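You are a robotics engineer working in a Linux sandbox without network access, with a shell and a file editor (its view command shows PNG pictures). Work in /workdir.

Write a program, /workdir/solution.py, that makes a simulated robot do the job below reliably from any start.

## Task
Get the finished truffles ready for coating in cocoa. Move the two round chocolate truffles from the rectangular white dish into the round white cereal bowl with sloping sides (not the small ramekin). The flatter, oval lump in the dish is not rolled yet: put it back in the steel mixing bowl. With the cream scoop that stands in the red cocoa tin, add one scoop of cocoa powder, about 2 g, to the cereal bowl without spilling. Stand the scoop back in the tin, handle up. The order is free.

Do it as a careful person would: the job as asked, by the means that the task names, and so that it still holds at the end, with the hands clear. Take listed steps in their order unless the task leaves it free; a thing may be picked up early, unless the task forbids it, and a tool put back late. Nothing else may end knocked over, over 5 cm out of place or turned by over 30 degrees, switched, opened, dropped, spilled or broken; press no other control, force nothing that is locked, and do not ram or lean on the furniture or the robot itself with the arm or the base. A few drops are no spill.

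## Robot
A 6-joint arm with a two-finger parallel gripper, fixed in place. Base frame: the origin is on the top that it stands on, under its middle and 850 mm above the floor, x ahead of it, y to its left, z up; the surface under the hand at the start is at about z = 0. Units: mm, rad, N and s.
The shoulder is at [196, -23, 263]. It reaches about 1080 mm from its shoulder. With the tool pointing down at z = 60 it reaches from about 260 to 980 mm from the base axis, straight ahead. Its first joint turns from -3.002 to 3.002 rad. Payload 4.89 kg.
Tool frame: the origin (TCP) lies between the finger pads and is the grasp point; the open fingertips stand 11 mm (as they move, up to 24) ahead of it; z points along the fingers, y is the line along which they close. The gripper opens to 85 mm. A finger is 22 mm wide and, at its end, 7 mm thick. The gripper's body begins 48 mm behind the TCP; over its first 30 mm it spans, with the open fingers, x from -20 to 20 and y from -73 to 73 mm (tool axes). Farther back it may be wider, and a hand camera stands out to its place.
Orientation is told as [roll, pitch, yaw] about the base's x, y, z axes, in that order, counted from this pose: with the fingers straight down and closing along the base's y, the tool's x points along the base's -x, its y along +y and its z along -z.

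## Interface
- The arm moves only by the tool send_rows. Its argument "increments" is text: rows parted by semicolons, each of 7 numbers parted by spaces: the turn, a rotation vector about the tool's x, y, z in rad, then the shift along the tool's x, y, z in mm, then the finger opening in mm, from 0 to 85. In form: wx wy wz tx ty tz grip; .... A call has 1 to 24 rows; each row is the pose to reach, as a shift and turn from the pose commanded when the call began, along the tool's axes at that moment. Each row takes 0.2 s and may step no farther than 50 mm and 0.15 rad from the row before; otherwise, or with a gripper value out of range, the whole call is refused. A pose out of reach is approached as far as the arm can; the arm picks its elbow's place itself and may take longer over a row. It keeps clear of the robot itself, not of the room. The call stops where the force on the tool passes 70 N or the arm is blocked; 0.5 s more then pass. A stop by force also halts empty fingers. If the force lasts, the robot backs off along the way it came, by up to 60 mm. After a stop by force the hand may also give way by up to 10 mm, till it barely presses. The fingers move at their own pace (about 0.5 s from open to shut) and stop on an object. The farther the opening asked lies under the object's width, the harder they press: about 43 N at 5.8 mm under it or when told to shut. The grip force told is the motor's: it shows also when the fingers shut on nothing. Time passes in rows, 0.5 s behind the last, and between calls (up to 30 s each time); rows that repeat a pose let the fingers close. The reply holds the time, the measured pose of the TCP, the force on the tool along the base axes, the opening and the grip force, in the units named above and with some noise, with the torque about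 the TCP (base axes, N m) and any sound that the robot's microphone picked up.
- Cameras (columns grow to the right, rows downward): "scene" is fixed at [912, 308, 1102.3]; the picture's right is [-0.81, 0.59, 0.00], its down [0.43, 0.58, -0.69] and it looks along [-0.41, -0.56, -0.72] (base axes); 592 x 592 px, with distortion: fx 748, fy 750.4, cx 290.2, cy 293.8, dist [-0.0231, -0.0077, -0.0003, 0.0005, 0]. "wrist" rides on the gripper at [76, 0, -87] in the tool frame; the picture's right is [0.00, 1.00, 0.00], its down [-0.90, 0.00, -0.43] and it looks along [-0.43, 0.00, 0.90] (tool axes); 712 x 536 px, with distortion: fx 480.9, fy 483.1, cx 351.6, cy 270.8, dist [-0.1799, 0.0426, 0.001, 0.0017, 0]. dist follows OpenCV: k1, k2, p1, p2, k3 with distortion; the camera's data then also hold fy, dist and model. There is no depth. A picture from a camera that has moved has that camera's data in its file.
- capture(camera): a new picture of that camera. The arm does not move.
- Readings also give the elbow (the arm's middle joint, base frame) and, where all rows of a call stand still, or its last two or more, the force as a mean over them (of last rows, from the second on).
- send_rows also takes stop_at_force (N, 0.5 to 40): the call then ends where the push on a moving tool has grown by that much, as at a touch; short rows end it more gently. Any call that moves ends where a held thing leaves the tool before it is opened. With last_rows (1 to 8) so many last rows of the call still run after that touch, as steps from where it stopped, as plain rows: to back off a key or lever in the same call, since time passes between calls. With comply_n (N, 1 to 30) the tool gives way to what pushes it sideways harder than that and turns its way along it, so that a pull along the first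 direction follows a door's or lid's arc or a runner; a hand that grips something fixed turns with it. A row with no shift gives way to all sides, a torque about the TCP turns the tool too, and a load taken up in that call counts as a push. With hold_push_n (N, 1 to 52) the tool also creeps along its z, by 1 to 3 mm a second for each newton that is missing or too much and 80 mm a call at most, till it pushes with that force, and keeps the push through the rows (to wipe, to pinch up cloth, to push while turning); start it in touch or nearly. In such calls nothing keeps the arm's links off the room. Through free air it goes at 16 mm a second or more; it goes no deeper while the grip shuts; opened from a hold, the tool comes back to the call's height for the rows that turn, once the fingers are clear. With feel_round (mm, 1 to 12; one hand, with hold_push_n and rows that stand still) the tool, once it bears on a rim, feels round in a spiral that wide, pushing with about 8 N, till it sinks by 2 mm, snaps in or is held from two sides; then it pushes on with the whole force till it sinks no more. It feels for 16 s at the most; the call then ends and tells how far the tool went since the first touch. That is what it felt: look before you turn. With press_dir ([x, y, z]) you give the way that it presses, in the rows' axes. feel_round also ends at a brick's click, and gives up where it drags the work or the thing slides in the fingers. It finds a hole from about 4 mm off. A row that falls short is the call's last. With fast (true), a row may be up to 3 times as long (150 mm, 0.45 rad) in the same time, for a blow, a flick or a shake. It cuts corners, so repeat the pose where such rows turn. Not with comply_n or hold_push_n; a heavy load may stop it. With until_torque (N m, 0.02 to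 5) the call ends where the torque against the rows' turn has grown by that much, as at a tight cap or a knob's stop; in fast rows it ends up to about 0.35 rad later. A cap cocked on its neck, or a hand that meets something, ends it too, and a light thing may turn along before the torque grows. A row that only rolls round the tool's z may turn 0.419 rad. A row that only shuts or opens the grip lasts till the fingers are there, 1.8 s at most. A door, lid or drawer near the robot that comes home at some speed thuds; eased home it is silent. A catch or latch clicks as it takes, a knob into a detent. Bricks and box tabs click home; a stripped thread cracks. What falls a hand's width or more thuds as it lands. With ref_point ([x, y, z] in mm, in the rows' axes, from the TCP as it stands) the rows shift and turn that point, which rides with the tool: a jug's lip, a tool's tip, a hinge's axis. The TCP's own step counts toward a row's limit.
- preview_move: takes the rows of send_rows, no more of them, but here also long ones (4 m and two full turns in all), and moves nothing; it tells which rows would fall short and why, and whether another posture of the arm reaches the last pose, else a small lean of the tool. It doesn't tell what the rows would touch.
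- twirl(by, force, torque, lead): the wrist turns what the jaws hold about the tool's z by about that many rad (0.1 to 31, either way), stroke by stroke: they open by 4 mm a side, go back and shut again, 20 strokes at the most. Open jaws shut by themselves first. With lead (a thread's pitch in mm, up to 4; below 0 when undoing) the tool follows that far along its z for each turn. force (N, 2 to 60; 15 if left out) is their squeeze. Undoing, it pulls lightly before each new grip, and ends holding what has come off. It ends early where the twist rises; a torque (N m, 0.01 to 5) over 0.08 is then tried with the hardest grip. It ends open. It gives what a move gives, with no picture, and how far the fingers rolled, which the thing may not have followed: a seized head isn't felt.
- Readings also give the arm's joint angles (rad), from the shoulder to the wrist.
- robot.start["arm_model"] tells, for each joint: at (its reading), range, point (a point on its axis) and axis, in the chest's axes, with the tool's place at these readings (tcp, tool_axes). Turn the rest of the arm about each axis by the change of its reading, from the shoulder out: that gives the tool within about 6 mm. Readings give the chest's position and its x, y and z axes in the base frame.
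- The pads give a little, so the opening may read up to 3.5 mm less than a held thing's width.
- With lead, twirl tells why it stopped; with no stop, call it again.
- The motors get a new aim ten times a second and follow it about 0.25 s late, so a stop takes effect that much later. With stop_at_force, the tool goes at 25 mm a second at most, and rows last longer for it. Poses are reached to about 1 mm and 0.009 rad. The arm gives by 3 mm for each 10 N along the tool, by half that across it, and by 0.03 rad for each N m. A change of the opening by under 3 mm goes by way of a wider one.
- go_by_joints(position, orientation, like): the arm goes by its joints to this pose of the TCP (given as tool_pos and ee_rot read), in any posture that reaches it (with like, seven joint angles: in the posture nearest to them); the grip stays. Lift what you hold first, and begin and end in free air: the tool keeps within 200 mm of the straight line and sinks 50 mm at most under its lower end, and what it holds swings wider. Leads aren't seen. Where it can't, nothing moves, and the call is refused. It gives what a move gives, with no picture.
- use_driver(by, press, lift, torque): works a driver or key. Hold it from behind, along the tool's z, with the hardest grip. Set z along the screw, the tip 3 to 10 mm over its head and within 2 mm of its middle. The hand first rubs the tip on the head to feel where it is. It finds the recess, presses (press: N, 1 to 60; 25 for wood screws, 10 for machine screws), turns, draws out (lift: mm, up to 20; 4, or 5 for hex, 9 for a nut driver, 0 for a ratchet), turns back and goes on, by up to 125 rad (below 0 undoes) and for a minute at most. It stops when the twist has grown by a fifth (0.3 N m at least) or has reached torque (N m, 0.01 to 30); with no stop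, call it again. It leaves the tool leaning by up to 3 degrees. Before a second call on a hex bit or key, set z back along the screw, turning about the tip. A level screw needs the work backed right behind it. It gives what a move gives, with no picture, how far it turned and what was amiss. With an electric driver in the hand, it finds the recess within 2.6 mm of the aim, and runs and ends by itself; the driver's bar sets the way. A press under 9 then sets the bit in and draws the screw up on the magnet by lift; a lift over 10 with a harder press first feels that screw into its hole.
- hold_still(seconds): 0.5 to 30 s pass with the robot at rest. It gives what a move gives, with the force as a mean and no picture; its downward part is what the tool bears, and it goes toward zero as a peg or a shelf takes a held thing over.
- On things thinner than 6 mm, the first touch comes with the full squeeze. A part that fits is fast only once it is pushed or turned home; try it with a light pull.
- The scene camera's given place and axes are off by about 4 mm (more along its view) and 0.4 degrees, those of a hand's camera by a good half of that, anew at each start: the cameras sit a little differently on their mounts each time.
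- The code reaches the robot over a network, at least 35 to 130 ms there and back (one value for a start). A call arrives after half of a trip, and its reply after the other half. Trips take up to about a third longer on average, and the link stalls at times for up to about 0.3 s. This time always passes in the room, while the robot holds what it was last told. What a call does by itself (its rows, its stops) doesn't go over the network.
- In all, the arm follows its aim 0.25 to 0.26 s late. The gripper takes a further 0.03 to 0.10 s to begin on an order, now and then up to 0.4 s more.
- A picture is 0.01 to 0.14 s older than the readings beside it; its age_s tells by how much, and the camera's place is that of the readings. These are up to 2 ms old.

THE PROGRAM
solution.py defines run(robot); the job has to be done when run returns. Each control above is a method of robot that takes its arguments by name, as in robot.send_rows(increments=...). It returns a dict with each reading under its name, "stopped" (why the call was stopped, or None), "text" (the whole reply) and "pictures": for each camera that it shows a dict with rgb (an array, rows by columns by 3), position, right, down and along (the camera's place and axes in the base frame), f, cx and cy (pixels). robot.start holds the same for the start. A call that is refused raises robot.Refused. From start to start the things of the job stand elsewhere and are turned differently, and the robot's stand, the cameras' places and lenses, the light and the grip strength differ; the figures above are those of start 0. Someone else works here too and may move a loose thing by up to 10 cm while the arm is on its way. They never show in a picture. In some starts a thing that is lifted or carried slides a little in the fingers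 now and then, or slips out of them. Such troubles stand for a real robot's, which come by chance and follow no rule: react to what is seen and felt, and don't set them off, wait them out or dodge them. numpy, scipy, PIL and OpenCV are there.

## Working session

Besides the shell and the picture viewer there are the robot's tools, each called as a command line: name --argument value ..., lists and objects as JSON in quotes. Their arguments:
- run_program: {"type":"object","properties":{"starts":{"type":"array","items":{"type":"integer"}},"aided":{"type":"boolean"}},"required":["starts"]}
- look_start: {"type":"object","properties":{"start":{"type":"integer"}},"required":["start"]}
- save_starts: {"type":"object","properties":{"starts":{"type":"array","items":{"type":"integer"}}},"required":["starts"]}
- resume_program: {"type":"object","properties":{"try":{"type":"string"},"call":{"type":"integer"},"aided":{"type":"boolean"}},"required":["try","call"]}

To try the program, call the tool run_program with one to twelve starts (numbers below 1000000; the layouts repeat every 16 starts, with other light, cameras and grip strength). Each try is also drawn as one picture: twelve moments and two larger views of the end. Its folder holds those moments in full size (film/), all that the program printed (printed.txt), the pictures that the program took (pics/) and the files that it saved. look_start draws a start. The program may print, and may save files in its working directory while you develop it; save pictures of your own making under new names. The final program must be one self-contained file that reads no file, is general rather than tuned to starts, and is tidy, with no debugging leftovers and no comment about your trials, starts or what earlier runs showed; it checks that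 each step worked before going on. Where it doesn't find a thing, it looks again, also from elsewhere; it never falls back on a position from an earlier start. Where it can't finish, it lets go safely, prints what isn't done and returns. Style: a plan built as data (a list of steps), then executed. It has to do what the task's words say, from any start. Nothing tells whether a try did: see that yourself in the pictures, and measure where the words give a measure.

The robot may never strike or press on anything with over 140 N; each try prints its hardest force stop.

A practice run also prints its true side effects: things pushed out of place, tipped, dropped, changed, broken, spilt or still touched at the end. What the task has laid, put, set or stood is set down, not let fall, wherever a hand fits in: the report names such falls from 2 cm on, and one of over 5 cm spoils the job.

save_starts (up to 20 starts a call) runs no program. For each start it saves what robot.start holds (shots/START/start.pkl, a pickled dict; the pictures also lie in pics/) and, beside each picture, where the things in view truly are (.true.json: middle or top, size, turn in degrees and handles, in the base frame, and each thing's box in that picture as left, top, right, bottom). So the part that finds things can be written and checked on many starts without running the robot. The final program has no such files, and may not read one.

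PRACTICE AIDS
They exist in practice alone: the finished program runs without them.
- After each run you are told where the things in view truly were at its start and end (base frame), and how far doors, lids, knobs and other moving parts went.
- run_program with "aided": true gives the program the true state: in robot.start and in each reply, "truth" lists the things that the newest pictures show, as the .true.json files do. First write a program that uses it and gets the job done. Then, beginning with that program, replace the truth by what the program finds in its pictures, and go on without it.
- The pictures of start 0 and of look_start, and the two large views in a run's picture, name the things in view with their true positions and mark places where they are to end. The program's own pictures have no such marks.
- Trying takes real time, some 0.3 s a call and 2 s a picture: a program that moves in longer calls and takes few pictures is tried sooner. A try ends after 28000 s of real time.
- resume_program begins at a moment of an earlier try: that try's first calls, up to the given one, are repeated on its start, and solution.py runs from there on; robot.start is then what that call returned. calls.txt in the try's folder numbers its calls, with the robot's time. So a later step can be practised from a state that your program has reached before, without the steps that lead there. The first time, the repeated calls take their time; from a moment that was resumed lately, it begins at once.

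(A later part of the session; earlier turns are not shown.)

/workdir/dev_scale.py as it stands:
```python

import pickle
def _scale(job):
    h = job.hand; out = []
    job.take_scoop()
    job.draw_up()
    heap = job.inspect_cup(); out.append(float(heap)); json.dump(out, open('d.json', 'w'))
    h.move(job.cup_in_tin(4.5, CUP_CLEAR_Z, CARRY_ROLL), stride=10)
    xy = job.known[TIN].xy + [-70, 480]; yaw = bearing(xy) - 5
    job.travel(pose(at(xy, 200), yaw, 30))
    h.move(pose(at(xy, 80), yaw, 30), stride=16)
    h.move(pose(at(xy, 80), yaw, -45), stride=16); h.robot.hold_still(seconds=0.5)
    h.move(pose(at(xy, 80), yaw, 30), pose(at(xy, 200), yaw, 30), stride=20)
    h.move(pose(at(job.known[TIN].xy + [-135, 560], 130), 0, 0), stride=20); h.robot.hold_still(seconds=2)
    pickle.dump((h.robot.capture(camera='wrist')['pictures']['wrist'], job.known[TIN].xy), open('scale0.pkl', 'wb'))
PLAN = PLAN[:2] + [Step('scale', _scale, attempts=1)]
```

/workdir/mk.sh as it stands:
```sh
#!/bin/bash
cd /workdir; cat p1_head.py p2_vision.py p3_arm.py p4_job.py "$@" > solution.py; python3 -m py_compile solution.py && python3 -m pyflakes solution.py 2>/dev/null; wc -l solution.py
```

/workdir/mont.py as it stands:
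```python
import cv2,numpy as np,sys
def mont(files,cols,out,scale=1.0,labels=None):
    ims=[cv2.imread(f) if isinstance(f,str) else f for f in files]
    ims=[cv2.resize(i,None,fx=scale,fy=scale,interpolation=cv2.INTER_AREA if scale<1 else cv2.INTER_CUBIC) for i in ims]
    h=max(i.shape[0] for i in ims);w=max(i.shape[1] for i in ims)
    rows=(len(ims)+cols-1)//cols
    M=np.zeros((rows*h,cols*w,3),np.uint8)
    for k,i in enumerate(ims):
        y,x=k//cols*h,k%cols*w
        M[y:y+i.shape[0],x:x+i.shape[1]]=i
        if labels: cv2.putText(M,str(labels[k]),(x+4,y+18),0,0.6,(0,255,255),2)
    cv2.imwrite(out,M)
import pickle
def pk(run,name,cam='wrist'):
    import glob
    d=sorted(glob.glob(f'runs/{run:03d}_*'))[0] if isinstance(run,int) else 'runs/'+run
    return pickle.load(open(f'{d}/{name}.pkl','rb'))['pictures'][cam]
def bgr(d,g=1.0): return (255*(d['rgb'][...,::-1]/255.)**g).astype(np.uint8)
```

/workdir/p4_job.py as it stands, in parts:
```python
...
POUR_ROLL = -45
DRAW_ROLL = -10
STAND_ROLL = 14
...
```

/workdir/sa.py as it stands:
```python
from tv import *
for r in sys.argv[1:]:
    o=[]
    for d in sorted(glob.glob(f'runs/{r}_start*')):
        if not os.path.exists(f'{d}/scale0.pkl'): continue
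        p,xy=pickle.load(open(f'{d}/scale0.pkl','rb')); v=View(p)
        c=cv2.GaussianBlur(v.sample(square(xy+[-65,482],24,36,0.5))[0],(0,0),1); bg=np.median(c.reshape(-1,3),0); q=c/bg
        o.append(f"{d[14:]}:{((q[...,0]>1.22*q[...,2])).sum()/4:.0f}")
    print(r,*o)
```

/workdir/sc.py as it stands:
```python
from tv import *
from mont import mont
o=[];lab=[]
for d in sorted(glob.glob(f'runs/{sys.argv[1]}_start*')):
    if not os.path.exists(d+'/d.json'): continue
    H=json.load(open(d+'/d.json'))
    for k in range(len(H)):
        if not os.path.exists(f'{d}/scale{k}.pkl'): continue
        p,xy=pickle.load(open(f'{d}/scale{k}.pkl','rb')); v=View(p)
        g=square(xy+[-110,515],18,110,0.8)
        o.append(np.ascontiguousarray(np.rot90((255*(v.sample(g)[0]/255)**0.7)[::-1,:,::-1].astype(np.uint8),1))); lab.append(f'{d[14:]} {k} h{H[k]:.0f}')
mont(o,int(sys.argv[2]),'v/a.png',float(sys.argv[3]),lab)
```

run_program --starts '[200,201,202,203,204,205,206,207,208,209,210,211]'

```text
start 200: the program ran to its end; ended at 86 s after 29 calls; force stops 0; side effects: cocoa scoop is still touched; something was spilt; picture: runs/030_start200/film.png
truly, at the start (base frame, mm): chocolate truffle middle [688.0, -537.0, 20.0]; cereal bowl middle [612.0, -327.0, 34.0], turned -156.0 degrees; chocolate truffle middle [683.0, -587.0, 21.0]; truffle mix lump middle [633.0, -636.0, 16.0]; steel mixing bowl middle [247.0, -613.0, 55.0], turned 6.0 degrees; cream scoop middle [507.0, -150.0, 96.0], turned 180.0 degrees; red cocoa tin middle [530.0, -150.0, 74.0], turned -90.0 degrees; chocolate truffle mix middle [249.0, -610.0, 17.0]; food processor bowl middle [333.0, -261.0, 73.0], turned -155.0 degrees; wooden spatula middle [367.0, -249.0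, 85.0], turned 10.0 degrees
truly, at the end (base frame, mm): chocolate truffle middle [688.0, -537.0, 20.0]; cereal bowl middle [612.0, -327.0, 34.0], turned -156.0 degrees; chocolate truffle middle [683.0, -587.0, 21.0]; truffle mix lump middle [633.0, -636.0, 16.0]; steel mixing bowl middle [247.0, -613.0, 55.0], turned 6.0 degrees; cream scoop middle [393.0, 401.0, 206.0], turned -160.0 degrees; red cocoa tin middle [528.0, -150.0, 74.0], turned -90.0 degrees; kitchen scale middle [420.0, 360.0, 9.0], turned -90.0 degrees; kitchen scale tare button middle [334.0, 305.0, 19.0], slid to -0.0 (shut 0.0, open 2.0); ramekin middle [220.0, 160.0, 23.0], turned -90.0 degrees
truly, parts that move: kitchen scale tare button slides from 0 (shut) to 2 (open) mm: -0 at the start, -0 to -0 on the way, -0 at the end
All done.

start 201: the program ran to its end; ended at 91 s after 31 calls; force stops 0; side effects: cocoa scoop is still touched; something was spilt; picture: runs/030_start201/film.png
truly, at the start (base frame, mm): chocolate truffle middle [688.0, -487.0, 20.0]; cereal bowl middle [635.0, -264.0, 34.0], turned -164.0 degrees; chocolate truffle middle [683.0, -537.0, 21.0]; truffle mix lump middle [633.0, -586.0, 16.0]; steel mixing bowl middle [320.0, -583.0, 55.0], turned 89.0 degrees; cream scoop middle [507.0, -100.0, 96.0], turned 180.0 degrees; red cocoa tin middle [530.0, -100.0, 74.0], turned -90.0 degrees; wooden spatula middle [367.0, -199.0, 85.0], turned 10.0 degrees; food processor bowl middle [333.0, -211.0, 73.0], turned -155.0 degrees; chocolate truffle mix middle [317.0, -581.0, 17.0]
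truly, at the end (base frame, mm): chocolate truffle middle [688.0, -487.0, 20.0]; cereal bowl middle [635.0, -264.0, 34.0], turned -164.0 degrees; chocolate truffle middle [683.0, -537.0, 21.0]; truffle mix lump middle [633.0, -586.0, 16.0]; steel mixing bowl middle [320.0, -583.0, 55.0], turned 89.0 degrees; cream scoop middle [393.0, 452.0, 207.0], turned -135.0 degrees; red cocoa tin middle [529.0, -100.0, 74.0], turned -90.0 degrees; kitchen scale middle [420.0, 410.0, 9.0], turned -90.0 degrees; kitchen scale tare button middle [334.0, 355.0, 19.0], slid to -0.0 (shut 0.0, open 2.0); ramekin middle [220.0, 210.0, 23.0], turned -90.0 degrees
truly, parts that move: kitchen scale tare button slides from 0 (shut) to 2 (open) mm: -0 at the start, -0 to -0 on the way, -0 at the end
All done.

start 202: the program ran to its end; ended at 90 s after 31 calls; force stops 0; side effects: cocoa scoop is still touched; something was spilt; picture: runs/030_start202/film.png
truly, at the start (base frame, mm): chocolate truffle middle [688.0, -538.0, 20.0]; cereal bowl middle [615.0, -355.0, 34.0], turned 13.0 degrees; chocolate truffle middle [683.0, -588.0, 21.0]; truffle mix lump middle [633.0, -636.0, 16.0]; steel mixing bowl middle [283.0, -599.0, 55.0], turned 97.0 degrees; cream scoop middle [507.0, -150.0, 96.0], turned 180.0 degrees; red cocoa tin middle [530.0, -150.0, 74.0], turned -90.0 degrees; wooden spatula middle [366.0, -249.0, 85.0], turned 10.0 degrees; food processor bowl middle [333.0, -261.0, 73.0], turned -155.0 degrees; sponge middle [330.0, 0.0, 16.0]
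truly, at the end (base frame, mm): chocolate truffle middle [688.0, -538.0, 20.0]; cereal bowl middle [615.0, -355.0, 34.0], turned 13.0 degrees; chocolate truffle middle [683.0, -588.0, 21.0]; truffle mix lump middle [633.0, -636.0, 16.0]; steel mixing bowl middle [283.0, -599.0, 55.0], turned 97.0 degrees; cream scoop middle [396.0, 402.0, 206.0], turned -139.0 degrees; red cocoa tin middle [530.0, -150.0, 74.0], turned -90.0 degrees; kitchen scale middle [420.0, 360.0, 9.0], turned -90.0 degrees; kitchen scale tare button middle [334.0, 305.0, 19.0], slid to -0.0 (shut 0.0, open 2.0)
truly, parts that move: kitchen scale tare button slides from 0 (shut) to 2 (open) mm: -0 at the start, -0 to -0 on the way, -0 at the end
All done.

start 203: the program ran to its end; ended at 85 s after 29 calls; force stops 0; side effects: cocoa scoop is still touched; something was spilt; picture: runs/030_start203/film.png
truly, at the start (base frame, mm): chocolate truffle middle [688.0, -437.0, 20.0]; cereal bowl middle [667.0, -243.0, 34.0], turned 84.0 degrees; chocolate truffle middle [683.0, -487.0, 21.0]; truffle mix lump middle [633.0, -536.0, 16.0]; steel mixing bowl middle [285.0, -509.0, 55.0], turned -75.0 degrees; cream scoop middle [507.0, -50.0, 96.0], turned 180.0 degrees; red cocoa tin middle [530.0, -50.0, 74.0], turned -90.0 degrees; cocoa tin top [530.0, -50.0, 4.0], turned -90.0 degrees; wooden spatula middle [367.0, -149.0, 85.0], turned 10.0 degrees; food processor bowl middle [333.0, -161.0, 73.0], turned -155.0 degrees
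truly, at the end (base frame, mm): chocolate truffle middle [688.0, -437.0, 20.0]; cereal bowl middle [667.0, -243.0, 34.0], turned 84.0 degrees; chocolate truffle middle [683.0, -487.0, 21.0]; truffle mix lump middle [633.0, -536.0, 16.0]; steel mixing bowl middle [285.0, -509.0, 55.0], turned -75.0 degrees; cream scoop middle [397.0, 503.0, 205.0], turned 2.0 degrees; red cocoa tin middle [528.0, -50.0, 74.0], turned -90.0 degrees; kitchen scale middle [420.0, 460.0, 9.0], turned -90.0 degrees; kitchen scale tare button middle [334.0, 405.0, 19.0], slid to -0.0 (shut 0.0, open 2.0); ramekin middle [220.0, 260.0, 23.0], turned -90.0 degrees
truly, parts that move: kitchen scale tare button slides from 0 (shut) to 2 (open) mm: -0 at the start, -0 to -0 on the way, -0 at the end
All done.

start 204: the program ran to its end; ended at 90 s after 31 calls; force stops 0; side effects: cocoa scoop is still touched; something was spilt; picture: runs/030_start204/film.png
truly, at the start (base frame, mm): chocolate truffle middle [688.0, -487.0, 20.0]; cereal bowl middle [587.0, -306.0, 34.0], turned -104.0 degrees; chocolate truffle middle [683.0, -537.0, 21.0]; truffle mix lump middle [633.0, -586.0, 16.0]; steel mixing bowl middle [298.0, -585.0, 55.0], turned -70.0 degrees; cream scoop middle [507.0, -100.0, 96.0], turned 180.0 degrees; red cocoa tin middle [530.0, -100.0, 74.0], turned -90.0 degrees; cocoa tin top [530.0, -100.0, 4.0], turned -90.0 degrees; wooden spatula middle [367.0, -199.0, 85.0], turned 10.0 degrees; sponge middle [330.0, 50.0, 16.0]; food processor bowl middle [333.0, -211.0, 73.0], turned -155.0 degrees
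truly, at the end (base frame, mm): chocolate truffle middle [688.0, -487.0, 20.0]; cereal bowl middle [587.0, -306.0, 34.0], turned -104.0 degrees; chocolate truffle middle [683.0, -537.0, 21.0]; truffle mix lump middle [633.0, -586.0, 16.0]; steel mixing bowl middle [298.0, -585.0, 55.0], turned -70.0 degrees; cream scoop middle [395.0, 454.0, 207.0], turned 7.0 degrees; red cocoa tin middle [529.0, -100.0, 74.0], turned -90.0 degrees; kitchen scale middle [420.0, 410.0, 9.0], turned -90.0 degrees; kitchen scale tare button middle [334.0, 355.0, 19.0], slid to -0.0 (shut 0.0, open 2.0); ramekin middle [220.0, 210.0, 23.0], turned -90.0 degrees
truly, parts that move: kitchen scale tare button slides from 0 (shut) to 2 (open) mm: -0 at the start, -0 to -0 on the way, -0 at the end
All done.

start 205: the program ran to its end; ended at 90 s after 31 calls; force stops 0; side effects: cocoa scoop is still touched; something was spilt; picture: runs/030_start205/film.png
truly, at the start (base frame, mm): chocolate truffle middle [688.0, -488.0, 20.0]; cereal bowl middle [597.0, -264.0, 34.0], turned 133.0 degrees; chocolate truffle middle [683.0, -538.0, 21.0]; truffle mix lump middle [633.0, -586.0, 16.0]; steel mixing bowl middle [313.0, -552.0, 55.0], turned -67.0 degrees; cream scoop middle [507.0, -100.0, 96.0], turned 180.0 degrees; red cocoa tin middle [530.0, -100.0, 74.0], turned -90.0 degrees; cocoa tin top [530.0, -100.0, 4.0], turned -90.0 degrees; wooden spatula middle [366.0, -199.0, 85.0], turned 10.0 degrees
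truly, at the end (base frame, mm): chocolate truffle middle [688.0, -488.0, 20.0]; cereal bowl middle [597.0, -264.0, 34.0], turned 133.0 degrees; chocolate truffle middle [683.0, -538.0, 21.0]; truffle mix lump middle [633.0, -586.0, 16.0]; steel mixing bowl middle [313.0, -552.0, 55.0], turned -67.0 degrees; cream scoop middle [391.0, 451.0, 203.0], turned 172.0 degrees; red cocoa tin middle [527.0, -100.0, 74.0], turned -90.0 degrees; kitchen scale middle [420.0, 410.0, 9.0], turned -90.0 degrees; kitchen scale tare button middle [334.0, 355.0, 19.0], slid to -0.0 (shut 0.0, open 2.0); ramekin middle [220.0, 210.0, 23.0], turned -90.0 degrees
truly, parts that move: kitchen scale tare button slides from 0 (shut) to 2 (open) mm: -0 at the start, -0 to -0 on the way, -0 at the end
All done.

start 206: the program ran to its end; ended at 86 s after 29 calls; force stops 0; side effects: cocoa scoop is still touched; something was spilt; picture: runs/030_start206/film.png
truly, at the start (base frame, mm): chocolate truffle middle [688.0, -487.0, 20.0]; cereal bowl middle [571.0, -263.0, 34.0], turned 99.0 degrees; chocolate truffle middle [683.0, -537.0, 21.0]; truffle mix lump middle [633.0, -586.0, 16.0]; steel mixing bowl middle [316.0, -599.0, 55.0], turned -101.0 degrees; cream scoop middle [507.0, -100.0, 96.0], turned 180.0 degrees; red cocoa tin middle [530.0, -100.0, 74.0], turned -90.0 degrees; wooden spatula middle [367.0, -199.0, 85.0], turned 10.0 degrees; food processor bowl middle [333.0, -211.0, 73.0], turned -155.0 degrees
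truly, at the end (base frame, mm): chocolate truffle middle [688.0, -487.0, 20.0]; cereal bowl middle [571.0, -263.0, 34.0], turned 99.0 degrees; chocolate truffle middle [683.0, -537.0, 21.0]; truffle mix lump middle [633.0, -586.0, 16.0]; steel mixing bowl middle [316.0, -599.0, 55.0], turned -101.0 degrees; cream scoop middle [393.0, 453.0, 206.0], turned -142.0 degrees; red cocoa tin middle [529.0, -100.0, 74.0], turned -90.0 degrees; kitchen scale middle [420.0, 410.0, 9.0], turned -90.0 degrees; kitchen scale tare button middle [334.0, 355.0, 19.0], slid to -0.0 (shut 0.0, open 2.0); lid middle [190.0, 450.0, 59.0], turned -90.0 degrees; food box middle [190.0, 450.0, 30.0], turned -90.0 degrees; ramekin middle [220.0, 210.0, 23.0], turned -90.0 degrees
truly, parts that move: kitchen scale tare button slides from 0 (shut) to 2 (open) mm: -0 at the start, -0 to -0 on the way, -0 at the end
All done.

start 207: the program ran to its end; ended at 91 s after 31 calls; force stops 0; side effects: cocoa scoop is still touched; something was spilt; picture: runs/030_start207/film.png
truly, at the start (base frame, mm): chocolate truffle middle [688.0, -488.0, 20.0]; cereal bowl middle [647.0, -324.0, 34.0], turned -80.0 degrees; chocolate truffle middle [683.0, -538.0, 21.0]; truffle mix lump middle [633.0, -586.0, 16.0]; steel mixing bowl middle [165.0, -553.0, 55.0], turned 97.0 degrees; cream scoop middle [507.0, -100.0, 96.0], turned 180.0 degrees; red cocoa tin middle [530.0, -100.0, 74.0], turned -90.0 degrees; cocoa tin top [530.0, -100.0, 4.0], turned -90.0 degrees; chocolate truffle mix middle [162.0, -552.0, 17.0]
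truly, at the end (base frame, mm): chocolate truffle middle [688.0, -488.0, 20.0]; cereal bowl middle [647.0, -324.0, 34.0], turned -80.0 degrees; chocolate truffle middle [683.0, -538.0, 21.0]; truffle mix lump middle [633.0, -586.0, 16.0]; steel mixing bowl middle [165.0, -553.0, 55.0], turned 97.0 degrees; cream scoop middle [394.0, 453.0, 207.0], turned -68.0 degrees; red cocoa tin middle [529.0, -100.0, 74.0], turned -90.0 degrees; kitchen scale middle [420.0, 410.0, 9.0], turned -90.0 degrees; kitchen scale tare button middle [334.0, 355.0, 19.0], slid to -0.0 (shut 0.0, open 2.0); ramekin middle [220.0, 210.0, 23.0], turned -90.0 degrees
truly, parts that move: kitchen scale tare button slides from 0 (shut) to 2 (open) mm: -0 at the start, -0 to -0 on the way, -0 at the end
All done.

start 208: the program ran to its end; ended at 91 s after 31 calls; force stops 0; side effects: cocoa scoop is still touched; something was spilt; picture: runs/030_start208/film.png
truly, at the start (base frame, mm): chocolate truffle middle [688.0, -537.0, 20.0]; cereal bowl middle [636.0, -379.0, 34.0], turned 5.0 degrees; chocolate truffle middle [683.0, -587.0, 21.0]; truffle mix lump middle [633.0, -636.0, 16.0]; steel mixing bowl middle [248.0, -574.0, 55.0], turned 81.0 degrees; cream scoop middle [507.0, -150.0, 96.0], turned 180.0 degrees; red cocoa tin middle [530.0, -150.0, 74.0], turned -90.0 degrees; sponge middle [330.0, 0.0, 16.0]; wooden spatula middle [367.0, -249.0, 85.0], turned 10.0 degrees
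truly, at the end (base frame, mm): chocolate truffle middle [688.0, -537.0, 20.0]; cereal bowl middle [636.0, -379.0, 34.0], turned 5.0 degrees; chocolate truffle middle [683.0, -587.0, 21.0]; truffle mix lump middle [633.0, -636.0, 16.0]; steel mixing bowl middle [248.0, -574.0, 55.0], turned 81.0 degrees; cream scoop middle [394.0, 406.0, 203.0], turned -126.0 degrees; red cocoa tin middle [528.0, -150.0, 74.0], turned -90.0 degrees; kitchen scale middle [420.0, 360.0, 9.0], turned -90.0 degrees; kitchen scale tare button middle [334.0, 305.0, 19.0], slid to -0.0 (shut 0.0, open 2.0); ramekin middle [220.0, 160.0, 23.0], turned -90.0 degrees
truly, parts that move: kitchen scale tare button slides from 0 (shut) to 2 (open) mm: -0 at the start, -0 to -0 on the way, -0 at the end
All done.

start 209: the program ran to its end; ended at 86 s after 29 calls; force stops 0; side effects: cocoa scoop is still touched; something was spilt; picture: runs/030_start209/film.png
truly, at the start (base frame, mm): chocolate truffle middle [688.0, -537.0, 20.0]; cereal bowl middle [686.0, -288.0, 34.0], turned -8.0 degrees; chocolate truffle middle [683.0, -587.0, 21.0]; truffle mix lump middle [633.0, -636.0, 16.0]; steel mixing bowl middle [280.0, -658.0, 55.0], turned 179.0 degrees; cream scoop middle [507.0, -150.0, 96.0], turned 180.0 degrees; red cocoa tin middle [530.0, -150.0, 74.0], turned -90.0 degrees; wooden spatula middle [367.0, -249.0, 85.0], turned 10.0 degrees; food processor bowl middle [333.0, -261.0, 73.0], turned -155.0 degrees; chocolate truffle mix middle [278.0, -661.0, 17.0]
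truly, at the end (base frame, mm): chocolate truffle middle [688.0, -537.0, 20.0]; cereal bowl middle [686.0, -288.0, 34.0], turned -8.0 degrees; chocolate truffle middle [683.0, -587.0, 21.0]; truffle mix lump middle [633.0, -636.0, 16.0]; steel mixing bowl middle [280.0, -658.0, 55.0], turned 179.0 degrees; cream scoop middle [395.0, 403.0, 208.0], turned -152.0 degrees; red cocoa tin middle [529.0, -150.0, 74.0], turned -90.0 degrees; kitchen scale middle [420.0, 360.0, 9.0], turned -90.0 degrees; kitchen scale tare button middle [334.0, 305.0, 19.0], slid to -0.0 (shut 0.0, open 2.0); ramekin middle [220.0, 160.0, 23.0], turned -90.0 degrees
truly, parts that move: kitchen scale tare button slides from 0 (shut) to 2 (open) mm: -0 at the start, -0 to -0 on the way, -0 at the end
All done.

start 210: the program ran to its end; ended at 90 s after 31 calls; force stops 0; side effects: cocoa scoop is still touched; something was spilt; picture: runs/030_start210/film.png
truly, at the start (base frame, mm): chocolate truffle middle [688.0, -488.0, 20.0]; cereal bowl middle [628.0, -304.0, 34.0], turned -97.0 degrees; chocolate truffle middle [683.0, -538.0, 21.0]; truffle mix lump middle [633.0, -586.0, 16.0]; steel mixing bowl middle [151.0, -516.0, 55.0], turned 85.0 degrees; cream scoop middle [507.0, -100.0, 96.0], turned 180.0 degrees; red cocoa tin middle [530.0, -100.0, 74.0], turned -90.0 degrees; wooden spatula middle [366.0, -199.0, 85.0], turned 10.0 degrees; food processor bowl middle [333.0, -211.0, 73.0], turned -155.0 degrees; chocolate truffle mix middle [148.0, -514.0, 17.0]
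truly, at the end (base frame, mm): chocolate truffle middle [688.0, -488.0, 20.0]; cereal bowl middle [628.0, -304.0, 34.0], turned -97.0 degrees; chocolate truffle middle [683.0, -538.0, 21.0]; truffle mix lump middle [633.0, -586.0, 16.0]; steel mixing bowl middle [151.0, -516.0, 55.0], turned 85.0 degrees; cream scoop middle [398.0, 453.0, 206.0], turned 163.0 degrees; red cocoa tin middle [528.0, -100.0, 74.0], turned -90.0 degrees; kitchen scale middle [420.0, 410.0, 9.0], turned -90.0 degrees; kitchen scale tare button middle [334.0, 355.0, 19.0], slid to -0.0 (shut 0.0, open 2.0)
truly, parts that move: kitchen scale tare button slides from 0 (shut) to 2 (open) mm: -0 at the start, -0 to -0 on the way, -0 at the end
All done.

start 211: the program ran to its end; ended at 90 s after 31 calls; force stops 0; side effects: cocoa scoop is still touched; something was spilt; picture: runs/030_start211/film.png
truly, at the start (base frame, mm): chocolate truffle middle [688.0, -537.0, 20.0]; cereal bowl middle [684.0, -234.0, 34.0], turned -177.0 degrees; chocolate truffle middle [683.0, -587.0, 21.0]; truffle mix lump middle [633.0, -636.0, 16.0]; steel mixing bowl middle [342.0, -577.0, 55.0], turned 94.0 degrees; cream scoop middle [507.0, -150.0, 96.0], turned 180.0 degrees; red cocoa tin middle [530.0, -150.0, 74.0], turned -90.0 degrees; wooden spatula middle [367.0, -249.0, 85.0], turned 10.0 degrees; food processor bowl middle [333.0, -261.0, 73.0], turned -155.0 degrees
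truly, at the end (base frame, mm): chocolate truffle middle [688.0, -537.0, 20.0]; cereal bowl middle [684.0, -234.0, 34.0], turned -177.0 degrees; chocolate truffle middle [683.0, -587.0, 21.0]; truffle mix lump middle [633.0, -636.0, 16.0]; steel mixing bowl middle [342.0, -577.0, 55.0], turned 94.0 degrees; cream scoop middle [393.0, 403.0, 207.0], turned -162.0 degrees; red cocoa tin middle [530.0, -150.0, 74.0], turned -90.0 degrees; kitchen scale middle [420.0, 360.0, 9.0], turned -90.0 degrees; kitchen scale tare button middle [334.0, 305.0, 19.0], slid to -0.0 (shut 0.0, open 2.0); ramekin middle [220.0, 160.0, 23.0], turned -90.0 degrees
truly, parts that move: kitchen scale tare button slides from 0 (shut) to 2 (open) mm: -0 at the start, -0 to -0 on the way, -0 at the end
All done.
```

```bash
cd /workdir && python3 sc.py 030 6 0.7; python3 sa.py 030
```

```text
030 200:580 201:380 202:659 203:646 204:640 205:445 206:638 207:544 208:512 209:393 210:674 211:613
```

View /workdir/v/a.png

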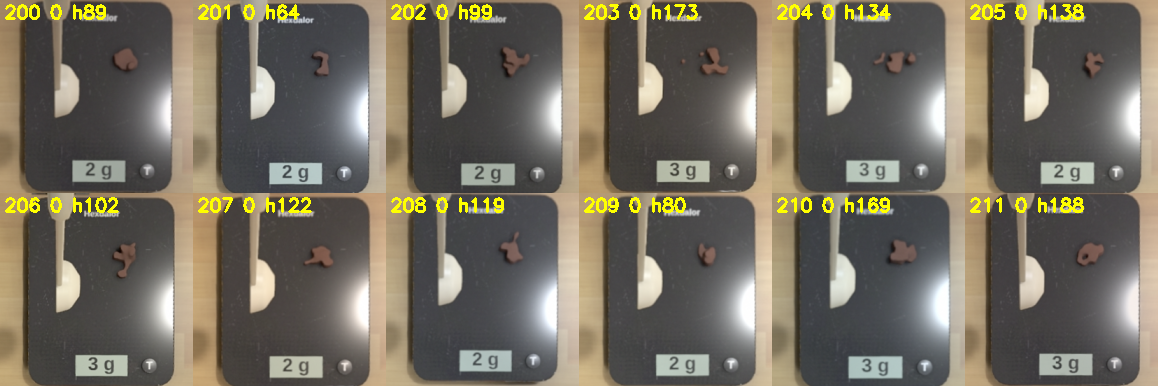

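```bash
cd /workdir && sed -i 's/^DRAW_ROLL = -10/DRAW_ROLL = -12/' p4_job.py && ./mk.sh dev.py dev_scale.py
```

```text
1163 solution.py
```

run_program --starts '[200,201,202,203,204,205,206,207,208,209,210,211]'

```text
start 200: the program ran to its end; ended at 87 s after 29 calls; force stops 0; side effects: cocoa scoop is still touched; something was spilt; picture: runs/031_start200/film.png
truly, at the start (base frame, mm): chocolate truffle middle [688.0, -537.0, 20.0]; cereal bowl middle [612.0, -327.0, 34.0], turned -156.0 degrees; chocolate truffle middle [683.0, -587.0, 21.0]; truffle mix lump middle [633.0, -636.0, 16.0]; steel mixing bowl middle [247.0, -613.0, 55.0], turned 6.0 degrees; cream scoop middle [507.0, -150.0, 96.0], turned 180.0 degrees; red cocoa tin middle [530.0, -150.0, 74.0], turned -90.0 degrees; chocolate truffle mix middle [249.0, -610.0, 17.0]; food processor bowl middle [333.0, -261.0, 73.0], turned -155.0 degrees; wooden spatula middle [367.0, -249.0, 85.0], turned 10.0 degrees
truly, at the end (base frame, mm): chocolate truffle middle [688.0, -537.0, 20.0]; cereal bowl middle [612.0, -327.0, 34.0], turned -156.0 degrees; chocolate truffle middle [683.0, -587.0, 21.0]; truffle mix lump middle [633.0, -636.0, 16.0]; steel mixing bowl middle [247.0, -613.0, 55.0], turned 6.0 degrees; cream scoop middle [393.0, 403.0, 206.0], turned -179.0 degrees; red cocoa tin middle [529.0, -150.0, 74.0], turned -90.0 degrees; kitchen scale middle [420.0, 360.0, 9.0], turned -90.0 degrees; kitchen scale tare button middle [334.0, 305.0, 19.0], slid to -0.0 (shut 0.0, open 2.0)
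truly, parts that move: kitchen scale tare button slides from 0 (shut) to 2 (open) mm: -0 at the start, -0 to -0 on the way, -0 at the end
All done.

start 201: the program ran to its end; ended at 93 s after 31 calls; force stops 0; side effects: cocoa scoop is still touched; something was spilt; picture: runs/031_start201/film.png
truly, at the start (base frame, mm): chocolate truffle middle [688.0, -487.0, 20.0]; cereal bowl middle [635.0, -264.0, 34.0], turned -164.0 degrees; chocolate truffle middle [683.0, -537.0, 21.0]; truffle mix lump middle [633.0, -586.0, 16.0]; steel mixing bowl middle [320.0, -583.0, 55.0], turned 89.0 degrees; cream scoop middle [507.0, -100.0, 96.0], turned 180.0 degrees; red cocoa tin middle [530.0, -100.0, 74.0], turned -90.0 degrees; wooden spatula middle [367.0, -199.0, 85.0], turned 10.0 degrees; food processor bowl middle [333.0, -211.0, 73.0], turned -155.0 degrees; chocolate truffle mix middle [317.0, -581.0, 17.0]
truly, at the end (base frame, mm): chocolate truffle middle [688.0, -487.0, 20.0]; cereal bowl middle [635.0, -264.0, 34.0], turned -164.0 degrees; chocolate truffle middle [683.0, -537.0, 21.0]; truffle mix lump middle [633.0, -586.0, 16.0]; steel mixing bowl middle [320.0, -583.0, 55.0], turned 89.0 degrees; cream scoop middle [394.0, 452.0, 206.0], turned 87.0 degrees; red cocoa tin middle [530.0, -100.0, 74.0], turned -90.0 degrees; kitchen scale middle [420.0, 410.0, 9.0], turned -90.0 degrees; kitchen scale tare button middle [334.0, 355.0, 19.0], slid to -0.0 (shut 0.0, open 2.0); ramekin middle [220.0, 210.0, 23.0], turned -90.0 degrees
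truly, parts that move: kitchen scale tare button slides from 0 (shut) to 2 (open) mm: -0 at the start, -0 to -0 on the way, -0 at the end
All done.

start 202: the program ran to its end; ended at 91 s after 31 calls; force stops 0; side effects: cocoa scoop is still touched; something was spilt; picture: runs/031_start202/film.png
truly, at the start (base frame, mm): chocolate truffle middle [688.0, -538.0, 20.0]; cereal bowl middle [615.0, -355.0, 34.0], turned 13.0 degrees; chocolate truffle middle [683.0, -588.0, 21.0]; truffle mix lump middle [633.0, -636.0, 16.0]; steel mixing bowl middle [283.0, -599.0, 55.0], turned 97.0 degrees; cream scoop middle [507.0, -150.0, 96.0], turned 180.0 degrees; red cocoa tin middle [530.0, -150.0, 74.0], turned -90.0 degrees; wooden spatula middle [366.0, -249.0, 85.0], turned 10.0 degrees; food processor bowl middle [333.0, -261.0, 73.0], turned -155.0 degrees; sponge middle [330.0, 0.0, 16.0]
truly, at the end (base frame, mm): chocolate truffle middle [688.0, -538.0, 20.0]; cereal bowl middle [615.0, -355.0, 34.0], turned 13.0 degrees; chocolate truffle middle [683.0, -588.0, 21.0]; truffle mix lump middle [633.0, -636.0, 16.0]; steel mixing bowl middle [283.0, -599.0, 55.0], turned 97.0 degrees; cream scoop middle [397.0, 403.0, 205.0], turned -159.0 degrees; red cocoa tin middle [529.0, -150.0, 74.0], turned -90.0 degrees; kitchen scale middle [420.0, 360.0, 9.0], turned -90.0 degrees; kitchen scale tare button middle [334.0, 305.0, 19.0], slid to -0.0 (shut 0.0, open 2.0)
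truly, parts that move: kitchen scale tare button slides from 0 (shut) to 2 (open) mm: -0 at the start, -0 to -0 on the way, -0 at the end
All done.

start 203: the program ran to its end; ended at 86 s after 29 calls; force stops 0; side effects: cocoa scoop is still touched; something was spilt; picture: runs/031_start203/film.png
truly, at the start (base frame, mm): chocolate truffle middle [688.0, -437.0, 20.0]; cereal bowl middle [667.0, -243.0, 34.0], turned 84.0 degrees; chocolate truffle middle [683.0, -487.0, 21.0]; truffle mix lump middle [633.0, -536.0, 16.0]; steel mixing bowl middle [285.0, -509.0, 55.0], turned -75.0 degrees; cream scoop middle [507.0, -50.0, 96.0], turned 180.0 degrees; red cocoa tin middle [530.0, -50.0, 74.0], turned -90.0 degrees; cocoa tin top [530.0, -50.0, 4.0], turned -90.0 degrees; wooden spatula middle [367.0, -149.0, 85.0], turned 10.0 degrees; food processor bowl middle [333.0, -161.0, 73.0], turned -155.0 degrees
truly, at the end (base frame, mm): chocolate truffle middle [688.0, -437.0, 20.0]; cereal bowl middle [667.0, -243.0, 34.0], turned 84.0 degrees; chocolate truffle middle [683.0, -487.0, 21.0]; truffle mix lump middle [633.0, -536.0, 16.0]; steel mixing bowl middle [285.0, -509.0, 55.0], turned -75.0 degrees; cream scoop middle [397.0, 504.0, 206.0], turned -5.0 degrees; red cocoa tin middle [529.0, -50.0, 74.0], turned -90.0 degrees; kitchen scale middle [420.0, 460.0, 9.0], turned -90.0 degrees; kitchen scale tare button middle [334.0, 405.0, 19.0], slid to -0.0 (shut 0.0, open 2.0); ramekin middle [220.0, 260.0, 23.0], turned -90.0 degrees
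truly, parts that move: kitchen scale tare button slides from 0 (shut) to 2 (open) mm: -0 at the start, -0 to -0 on the way, -0 at the end
All done.

start 204: the program ran to its end; ended at 92 s after 31 calls; force stops 0; side effects: cocoa scoop is still touched; something was spilt; picture: runs/031_start204/film.png
truly, at the start (base frame, mm): chocolate truffle middle [688.0, -487.0, 20.0]; cereal bowl middle [587.0, -306.0, 34.0], turned -104.0 degrees; chocolate truffle middle [683.0, -537.0, 21.0]; truffle mix lump middle [633.0, -586.0, 16.0]; steel mixing bowl middle [298.0, -585.0, 55.0], turned -70.0 degrees; cream scoop middle [507.0, -100.0, 96.0], turned 180.0 degrees; red cocoa tin middle [530.0, -100.0, 74.0], turned -90.0 degrees; cocoa tin top [530.0, -100.0, 4.0], turned -90.0 degrees; wooden spatula middle [367.0, -199.0, 85.0], turned 10.0 degrees; sponge middle [330.0, 50.0, 16.0]; food processor bowl middle [333.0, -211.0, 73.0], turned -155.0 degrees
truly, at the end (base frame, mm): chocolate truffle middle [688.0, -487.0, 20.0]; cereal bowl middle [587.0, -306.0, 34.0], turned -104.0 degrees; chocolate truffle middle [683.0, -537.0, 21.0]; truffle mix lump middle [633.0, -586.0, 16.0]; steel mixing bowl middle [298.0, -585.0, 55.0], turned -70.0 degrees; cream scoop middle [395.0, 454.0, 207.0], turned -177.0 degrees; red cocoa tin middle [529.0, -100.0, 74.0], turned -90.0 degrees; kitchen scale middle [420.0, 410.0, 9.0], turned -90.0 degrees; kitchen scale tare button middle [334.0, 355.0, 19.0], slid to -0.0 (shut 0.0, open 2.0); ramekin middle [220.0, 210.0, 23.0], turned -90.0 degrees
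truly, parts that move: kitchen scale tare button slides from 0 (shut) to 2 (open) mm: -0 at the start, -0 to -0 on the way, -0 at the end
All done.

start 205: the program ran to its end; ended at 93 s after 31 calls; force stops 0; side effects: cocoa scoop is still touched; something was spilt; picture: runs/031_start205/film.png
truly, at the start (base frame, mm): chocolate truffle middle [688.0, -488.0, 20.0]; cereal bowl middle [597.0, -264.0, 34.0], turned 133.0 degrees; chocolate truffle middle [683.0, -538.0, 21.0]; truffle mix lump middle [633.0, -586.0, 16.0]; steel mixing bowl middle [313.0, -552.0, 55.0], turned -67.0 degrees; cream scoop middle [507.0, -100.0, 96.0], turned 180.0 degrees; red cocoa tin middle [530.0, -100.0, 74.0], turned -90.0 degrees; cocoa tin top [530.0, -100.0, 4.0], turned -90.0 degrees; wooden spatula middle [366.0, -199.0, 85.0], turned 10.0 degrees
truly, at the end (base frame, mm): chocolate truffle middle [688.0, -488.0, 20.0]; cereal bowl middle [597.0, -264.0, 34.0], turned 133.0 degrees; chocolate truffle middle [683.0, -538.0, 21.0]; truffle mix lump middle [633.0, -586.0, 16.0]; steel mixing bowl middle [313.0, -552.0, 55.0], turned -67.0 degrees; cream scoop middle [391.0, 452.0, 204.0], turned -160.0 degrees; red cocoa tin middle [522.0, -95.0, 76.0], turned -92.0 degrees; kitchen scale middle [420.0, 410.0, 9.0], turned -90.0 degrees; kitchen scale tare button middle [334.0, 355.0, 19.0], slid to -0.0 (shut 0.0, open 2.0)
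truly, parts that move: kitchen scale tare button slides from 0 (shut) to 2 (open) mm: -0 at the start, -0 to -0 on the way, -0 at the end
All done.

start 206: the program ran to its end; ended at 87 s after 29 calls; force stops 0; side effects: cocoa scoop is still touched; something was spilt; picture: runs/031_start206/film.png
truly, at the start (base frame, mm): chocolate truffle middle [688.0, -487.0, 20.0]; cereal bowl middle [571.0, -263.0, 34.0], turned 99.0 degrees; chocolate truffle middle [683.0, -537.0, 21.0]; truffle mix lump middle [633.0, -586.0, 16.0]; steel mixing bowl middle [316.0, -599.0, 55.0], turned -101.0 degrees; cream scoop middle [507.0, -100.0, 96.0], turned 180.0 degrees; red cocoa tin middle [530.0, -100.0, 74.0], turned -90.0 degrees; wooden spatula middle [367.0, -199.0, 85.0], turned 10.0 degrees; food processor bowl middle [333.0, -211.0, 73.0], turned -155.0 degrees
truly, at the end (base frame, mm): chocolate truffle middle [688.0, -487.0, 20.0]; cereal bowl middle [571.0, -263.0, 34.0], turned 99.0 degrees; chocolate truffle middle [683.0, -537.0, 21.0]; truffle mix lump middle [633.0, -586.0, 16.0]; steel mixing bowl middle [316.0, -599.0, 55.0], turned -101.0 degrees; cream scoop middle [393.0, 453.0, 205.0], turned -124.0 degrees; red cocoa tin middle [529.0, -100.0, 74.0], turned -90.0 degrees; kitchen scale middle [420.0, 410.0, 9.0], turned -90.0 degrees; kitchen scale tare button middle [334.0, 355.0, 19.0], slid to -0.0 (shut 0.0, open 2.0); lid middle [190.0, 450.0, 59.0], turned -90.0 degrees; food box middle [190.0, 450.0, 30.0], turned -90.0 degrees; ramekin middle [220.0, 210.0, 23.0], turned -90.0 degrees
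truly, parts that move: kitchen scale tare button slides from 0 (shut) to 2 (open) mm: -0 at the start, -0 to -0 on the way, -0 at the end
All done.

start 207: the program ran to its end; ended at 93 s after 31 calls; force stops 0; side effects: cocoa scoop is still touched; something was spilt; picture: runs/031_start207/film.png
truly, at the start (base frame, mm): chocolate truffle middle [688.0, -488.0, 20.0]; cereal bowl middle [647.0, -324.0, 34.0], turned -80.0 degrees; chocolate truffle middle [683.0, -538.0, 21.0]; truffle mix lump middle [633.0, -586.0, 16.0]; steel mixing bowl middle [165.0, -553.0, 55.0], turned 97.0 degrees; cream scoop middle [507.0, -100.0, 96.0], turned 180.0 degrees; red cocoa tin middle [530.0, -100.0, 74.0], turned -90.0 degrees; cocoa tin top [530.0, -100.0, 4.0], turned -90.0 degrees; chocolate truffle mix middle [162.0, -552.0, 17.0]
truly, at the end (base frame, mm): chocolate truffle middle [688.0, -488.0, 20.0]; cereal bowl middle [647.0, -324.0, 34.0], turned -80.0 degrees; chocolate truffle middle [683.0, -538.0, 21.0]; truffle mix lump middle [633.0, -586.0, 16.0]; steel mixing bowl middle [165.0, -553.0, 55.0], turned 97.0 degrees; cream scoop middle [394.0, 453.0, 206.0], turned -38.0 degrees; red cocoa tin middle [529.0, -100.0, 74.0], turned -90.0 degrees; kitchen scale middle [420.0, 410.0, 9.0], turned -90.0 degrees; kitchen scale tare button middle [334.0, 355.0, 19.0], slid to -0.0 (shut 0.0, open 2.0); ramekin middle [220.0, 210.0, 23.0], turned -90.0 degrees
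truly, parts that move: kitchen scale tare button slides from 0 (shut) to 2 (open) mm: -0 at the start, -0 to -0 on the way, -0 at the end
All done.

start 208: the program ran to its end; ended at 92 s after 31 calls; force stops 0; side effects: cocoa scoop is still touched; something was spilt; picture: runs/031_start208/film.png
truly, at the start (base frame, mm): chocolate truffle middle [688.0, -537.0, 20.0]; cereal bowl middle [636.0, -379.0, 34.0], turned 5.0 degrees; chocolate truffle middle [683.0, -587.0, 21.0]; truffle mix lump middle [633.0, -636.0, 16.0]; steel mixing bowl middle [248.0, -574.0, 55.0], turned 81.0 degrees; cream scoop middle [507.0, -150.0, 96.0], turned 180.0 degrees; red cocoa tin middle [530.0, -150.0, 74.0], turned -90.0 degrees; sponge middle [330.0, 0.0, 16.0]; wooden spatula middle [367.0, -249.0, 85.0], turned 10.0 degrees
truly, at the end (base frame, mm): chocolate truffle middle [688.0, -537.0, 20.0]; cereal bowl middle [636.0, -379.0, 34.0], turned 5.0 degrees; chocolate truffle middle [683.0, -587.0, 21.0]; truffle mix lump middle [633.0, -636.0, 16.0]; steel mixing bowl middle [248.0, -574.0, 55.0], turned 81.0 degrees; cream scoop middle [392.0, 406.0, 203.0], turned -43.0 degrees; red cocoa tin middle [528.0, -150.0, 74.0], turned -90.0 degrees; kitchen scale middle [420.0, 360.0, 9.0], turned -90.0 degrees; kitchen scale tare button middle [334.0, 305.0, 19.0], slid to -0.0 (shut 0.0, open 2.0); ramekin middle [220.0, 160.0, 23.0], turned -90.0 degrees
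truly, parts that move: kitchen scale tare button slides from 0 (shut) to 2 (open) mm: -0 at the start, -0 to -0 on the way, -0 at the end
All done.

start 209: the program ran to its end; ended at 87 s after 29 calls; force stops 0; side effects: cocoa scoop is still touched; something was spilt; picture: runs/031_start209/film.png
truly, at the start (base frame, mm): chocolate truffle middle [688.0, -537.0, 20.0]; cereal bowl middle [686.0, -288.0, 34.0], turned -8.0 degrees; chocolate truffle middle [683.0, -587.0, 21.0]; truffle mix lump middle [633.0, -636.0, 16.0]; steel mixing bowl middle [280.0, -658.0, 55.0], turned 179.0 degrees; cream scoop middle [507.0, -150.0, 96.0], turned 180.0 degrees; red cocoa tin middle [530.0, -150.0, 74.0], turned -90.0 degrees; wooden spatula middle [367.0, -249.0, 85.0], turned 10.0 degrees; food processor bowl middle [333.0, -261.0, 73.0], turned -155.0 degrees; chocolate truffle mix middle [278.0, -661.0, 17.0]
truly, at the end (base frame, mm): chocolate truffle middle [688.0, -537.0, 20.0]; cereal bowl middle [686.0, -288.0, 34.0], turned -8.0 degrees; chocolate truffle middle [683.0, -587.0, 21.0]; truffle mix lump middle [633.0, -636.0, 16.0]; steel mixing bowl middle [280.0, -658.0, 55.0], turned 179.0 degrees; cream scoop middle [398.0, 406.0, 207.0], turned -30.0 degrees; red cocoa tin middle [529.0, -150.0, 74.0], turned -90.0 degrees; kitchen scale middle [420.0, 360.0, 9.0], turned -90.0 degrees; kitchen scale tare button middle [334.0, 305.0, 19.0], slid to -0.0 (shut 0.0, open 2.0); ramekin middle [220.0, 160.0, 23.0], turned -90.0 degrees
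truly, parts that move: kitchen scale tare button slides from 0 (shut) to 2 (open) mm: -0 at the start, -0 to -0 on the way, -0 at the end
All done.

start 210: the program ran to its end; ended at 91 s after 31 calls; force stops 0; side effects: cocoa scoop is still touched; something was spilt; picture: runs/031_start210/film.png
truly, at the start (base frame, mm): chocolate truffle middle [688.0, -488.0, 20.0]; cereal bowl middle [628.0, -304.0, 34.0], turned -97.0 degrees; chocolate truffle middle [683.0, -538.0, 21.0]; truffle mix lump middle [633.0, -586.0, 16.0]; steel mixing bowl middle [151.0, -516.0, 55.0], turned 85.0 degrees; cream scoop middle [507.0, -100.0, 96.0], turned 180.0 degrees; red cocoa tin middle [530.0, -100.0, 74.0], turned -90.0 degrees; wooden spatula middle [366.0, -199.0, 85.0], turned 10.0 degrees; food processor bowl middle [333.0, -211.0, 73.0], turned -155.0 degrees; chocolate truffle mix middle [148.0, -514.0, 17.0]
truly, at the end (base frame, mm): chocolate truffle middle [688.0, -488.0, 20.0]; cereal bowl middle [628.0, -304.0, 34.0], turned -97.0 degrees; chocolate truffle middle [683.0, -538.0, 21.0]; truffle mix lump middle [633.0, -586.0, 16.0]; steel mixing bowl middle [151.0, -516.0, 55.0], turned 85.0 degrees; cream scoop middle [395.0, 452.0, 208.0], turned -172.0 degrees; red cocoa tin middle [528.0, -100.0, 74.0], turned -90.0 degrees; kitchen scale middle [420.0, 410.0, 9.0], turned -90.0 degrees; kitchen scale tare button middle [334.0, 355.0, 19.0], slid to -0.0 (shut 0.0, open 2.0)
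truly, parts that move: kitchen scale tare button slides from 0 (shut) to 2 (open) mm: -0 at the start, -0 to -0 on the way, -0 at the end
All done.

start 211: the program ran to its end; ended at 92 s after 31 calls; force stops 0; side effects: cocoa scoop is still touched; something was spilt; picture: runs/031_start211/film.png
truly, at the start (base frame, mm): chocolate truffle middle [688.0, -537.0, 20.0]; cereal bowl middle [684.0, -234.0, 34.0], turned -177.0 degrees; chocolate truffle middle [683.0, -587.0, 21.0]; truffle mix lump middle [633.0, -636.0, 16.0]; steel mixing bowl middle [342.0, -577.0, 55.0], turned 94.0 degrees; cream scoop middle [507.0, -150.0, 96.0], turned 180.0 degrees; red cocoa tin middle [530.0, -150.0, 74.0], turned -90.0 degrees; wooden spatula middle [367.0, -249.0, 85.0], turned 10.0 degrees; food processor bowl middle [333.0, -261.0, 73.0], turned -155.0 degrees
truly, at the end (base frame, mm): chocolate truffle middle [688.0, -537.0, 20.0]; cereal bowl middle [684.0, -234.0, 34.0], turned -177.0 degrees; chocolate truffle middle [683.0, -587.0, 21.0]; truffle mix lump middle [633.0, -636.0, 16.0]; steel mixing bowl middle [342.0, -577.0, 55.0], turned 94.0 degrees; cream scoop middle [392.0, 401.0, 206.0], turned 14.0 degrees; red cocoa tin middle [530.0, -150.0, 74.0], turned -90.0 degrees; kitchen scale middle [420.0, 360.0, 9.0], turned -90.0 degrees; kitchen scale tare button middle [334.0, 305.0, 19.0], slid to -0.0 (shut 0.0, open 2.0); ramekin middle [220.0, 160.0, 23.0], turned -90.0 degrees
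truly, parts that move: kitchen scale tare button slides from 0 (shut) to 2 (open) mm: -0 at the start, -0 to -0 on the way, -0 at the end
All done.
```

```bash
cd /workdir && python3 sc.py 031 6 0.7; python3 sa.py 031; cat runs/031_start205/log.txt | tail -42; cat runs/031_start205/calls.txt | cut -c1-120 | tail -22
```

```text
031 200:821 201:208 202:470 203:626 204:586 205:793 206:442 207:744 208:398 209:604 210:609 211:573
    find_vessel cereal bowl [ 594.7 -264.4] s1.003
3 18.4 [598.2, -260.9, 219.1] [ 0.  -0.4 56.2] c 85.0 w 85.4 0.1 F [-1.0, 0.6, 0.0] rows 22  
4 capture wrist
    find_vessel cereal bowl [ 596.6 -267. ] s1.002
5 24.0 [593.0, -266.8, 244.3] [ -0.1  -0.5 -95. ] c 85.0 w 85.4 0.0 F [-0.6, -0.4, 0.0] rows 24  
6 26.0 [592.2, -267.4, 217.3] [  -0.1    0.2 -124.3] c 85.0 w 85.4 0.0 F [0.2, 0.4, -0.5] rows 7  
7 capture wrist
    find_vessel cereal bowl [ 595.6 -263.4] s1.003
camera error [-1.4  1.5  0.5]
== scale
8 29.3 [539.9, -110.9, 267.0] [  0.2  -0.2 -55.7] c 85.0 w 85.4 0.0 F [-0.5, -0.1, -0.9] rows 13  
9 capture wrist
    find_vessel cocoa tin [ 529.4 -100.7] s1.000
    find_ring [519.32 -71.55 171.25] -27.3 0.5
10 32.8 [509.3, -42.3, 253.7] [ -0.1   0.1 -70.5] c 85.0 w 85.4 0.0 F [-0.2, -0.3, 0.1] rows 5  
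11 capture wrist
    confirm cocoa tin [ 0.2 -0.4] 0.92
    find_ring [ 492.04 -100.87  170.97] -3.38 0.64
12 39.1 [469.0, -101.2, 255.5] [0.1 0.1 0. ] c 85.0 w 85.4 0.1 F [-0.2, -0.2, -0.4] rows 12  
13 capture wrist
    confirm cocoa tin [ 0.2 -0.3] 0.94
    find_ring [ 492.18 -101.05  168.63] 1.25 0.77
14 45.8 [469.8, -100.5, 253.8] [ 14.8  -0.1 -88.6] c 40.0 w 40.2 0.2 F [0.2, 0.4, -0.8] rows 14  
15 capture wrist
    confirm cocoa tin [ 0.2 -0.2] 0.92
16 50.1 [488.8, -102.7, 180.8] [ 14.8  -0.1 -88.5] c 40.0 w 40.2 0.1 F [-1.3, 0.2, 0.6] rows 18 3 
17 51.7 [488.8, -102.6, 181.2] [ 14.9  -0.1 -89. ] c 0.0 w 8.3 35.9 F [0.1, 0.7, 1.1] rows 3  
18 57.1 [558.8, -99.3, 252.5] [-11.8   0.  -88.7] c 0.0 w 8.3 36.1 F [-0.5, 0.4, -0.2] rows 24  
19 62.3 [493.4, -101.5, 330.7] [ 14.1   0.1 -88.6] c 0.0 w 8.3 35.9 F [0.0, -1.0, -0.2] rows 23  
20 63.7 [479.4, -93.2, 336.1] [ 14.5  -0.2 -88.6] c 0.0 w 8.3 36.0 F [0.5, -0.5, 0.5] rows 4  
21 capture wrist
    confirm cocoa tin [1.5 2.3] 0.52
    find_cup [  1.91   1.35 162.  ]
    heap_on_cup 135.5
22 66.1 [450.5, -101.6, 337.5] [ 30.2  -0.5 -89.1] c 0.0 w 8.3 35.5 F [0.2, -0.2, -0.5] rows 8  
23 71.5 [481.9, 158.1, 338.5] [30.4 -0.7 -1.9] c 0.0 w 8.3 36.3 F [0.1, -0.7, -1.0] rows 24  
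24 74.3 [507.2, 310.0, 339.6] [29.6 -0.4 34.5] c 0.0 w 8.3 35.4 F [0.0, -0.6, -0.8] rows 11  
25 76.9 [506.3, 311.0, 220.5] [29.9 -0.6 34.1] c 0.0 w 8.3 36.2 F [-0.2, -0.7, -0.8] rows 10  
26 81.3 [396.5, 474.6, 197.3] [-44.9  -0.5  35. ] c 0.0 w 8.3 35.7 F [-0.3, -0.3, -0.2] rows 19  
28 87.6 [506.6, 310.0, 338.1] [30.2 -0.7 34.1] c 0.0 w 8.3 35.7 F [0.2, 0.1, -0.1] rows 23  
29 90.3 [393.1, 456.4, 291.8] [ 0.2 -0.6  0. ] c 0.0 w 8.3 35.4 F [-0.3, -0.3, 0.4] rows 11  
31 capture wrist
10 32.8 s send_rows
11 32.9 s capture
12 39.1 s send_rows
13 39.2 s capture
14 45.8 s send_rows
15 45.9 s capture
16 50.1 s send_rows
17 51.7 s send_rows
18 57.1 s send_rows
19 62.3 s send_rows
20 63.7 s send_rows
21 63.8 s capture
22 66.1 s send_rows
23 71.5 s send_rows
24 74.3 s send_rows
25 76.9 s send_rows
26 81.3 s send_rows
27 82.4 s hold_still
28 87.6 s send_rows
29 90.3 s send_rows
30 92.9 s hold_still
31 93.0 s capture
```

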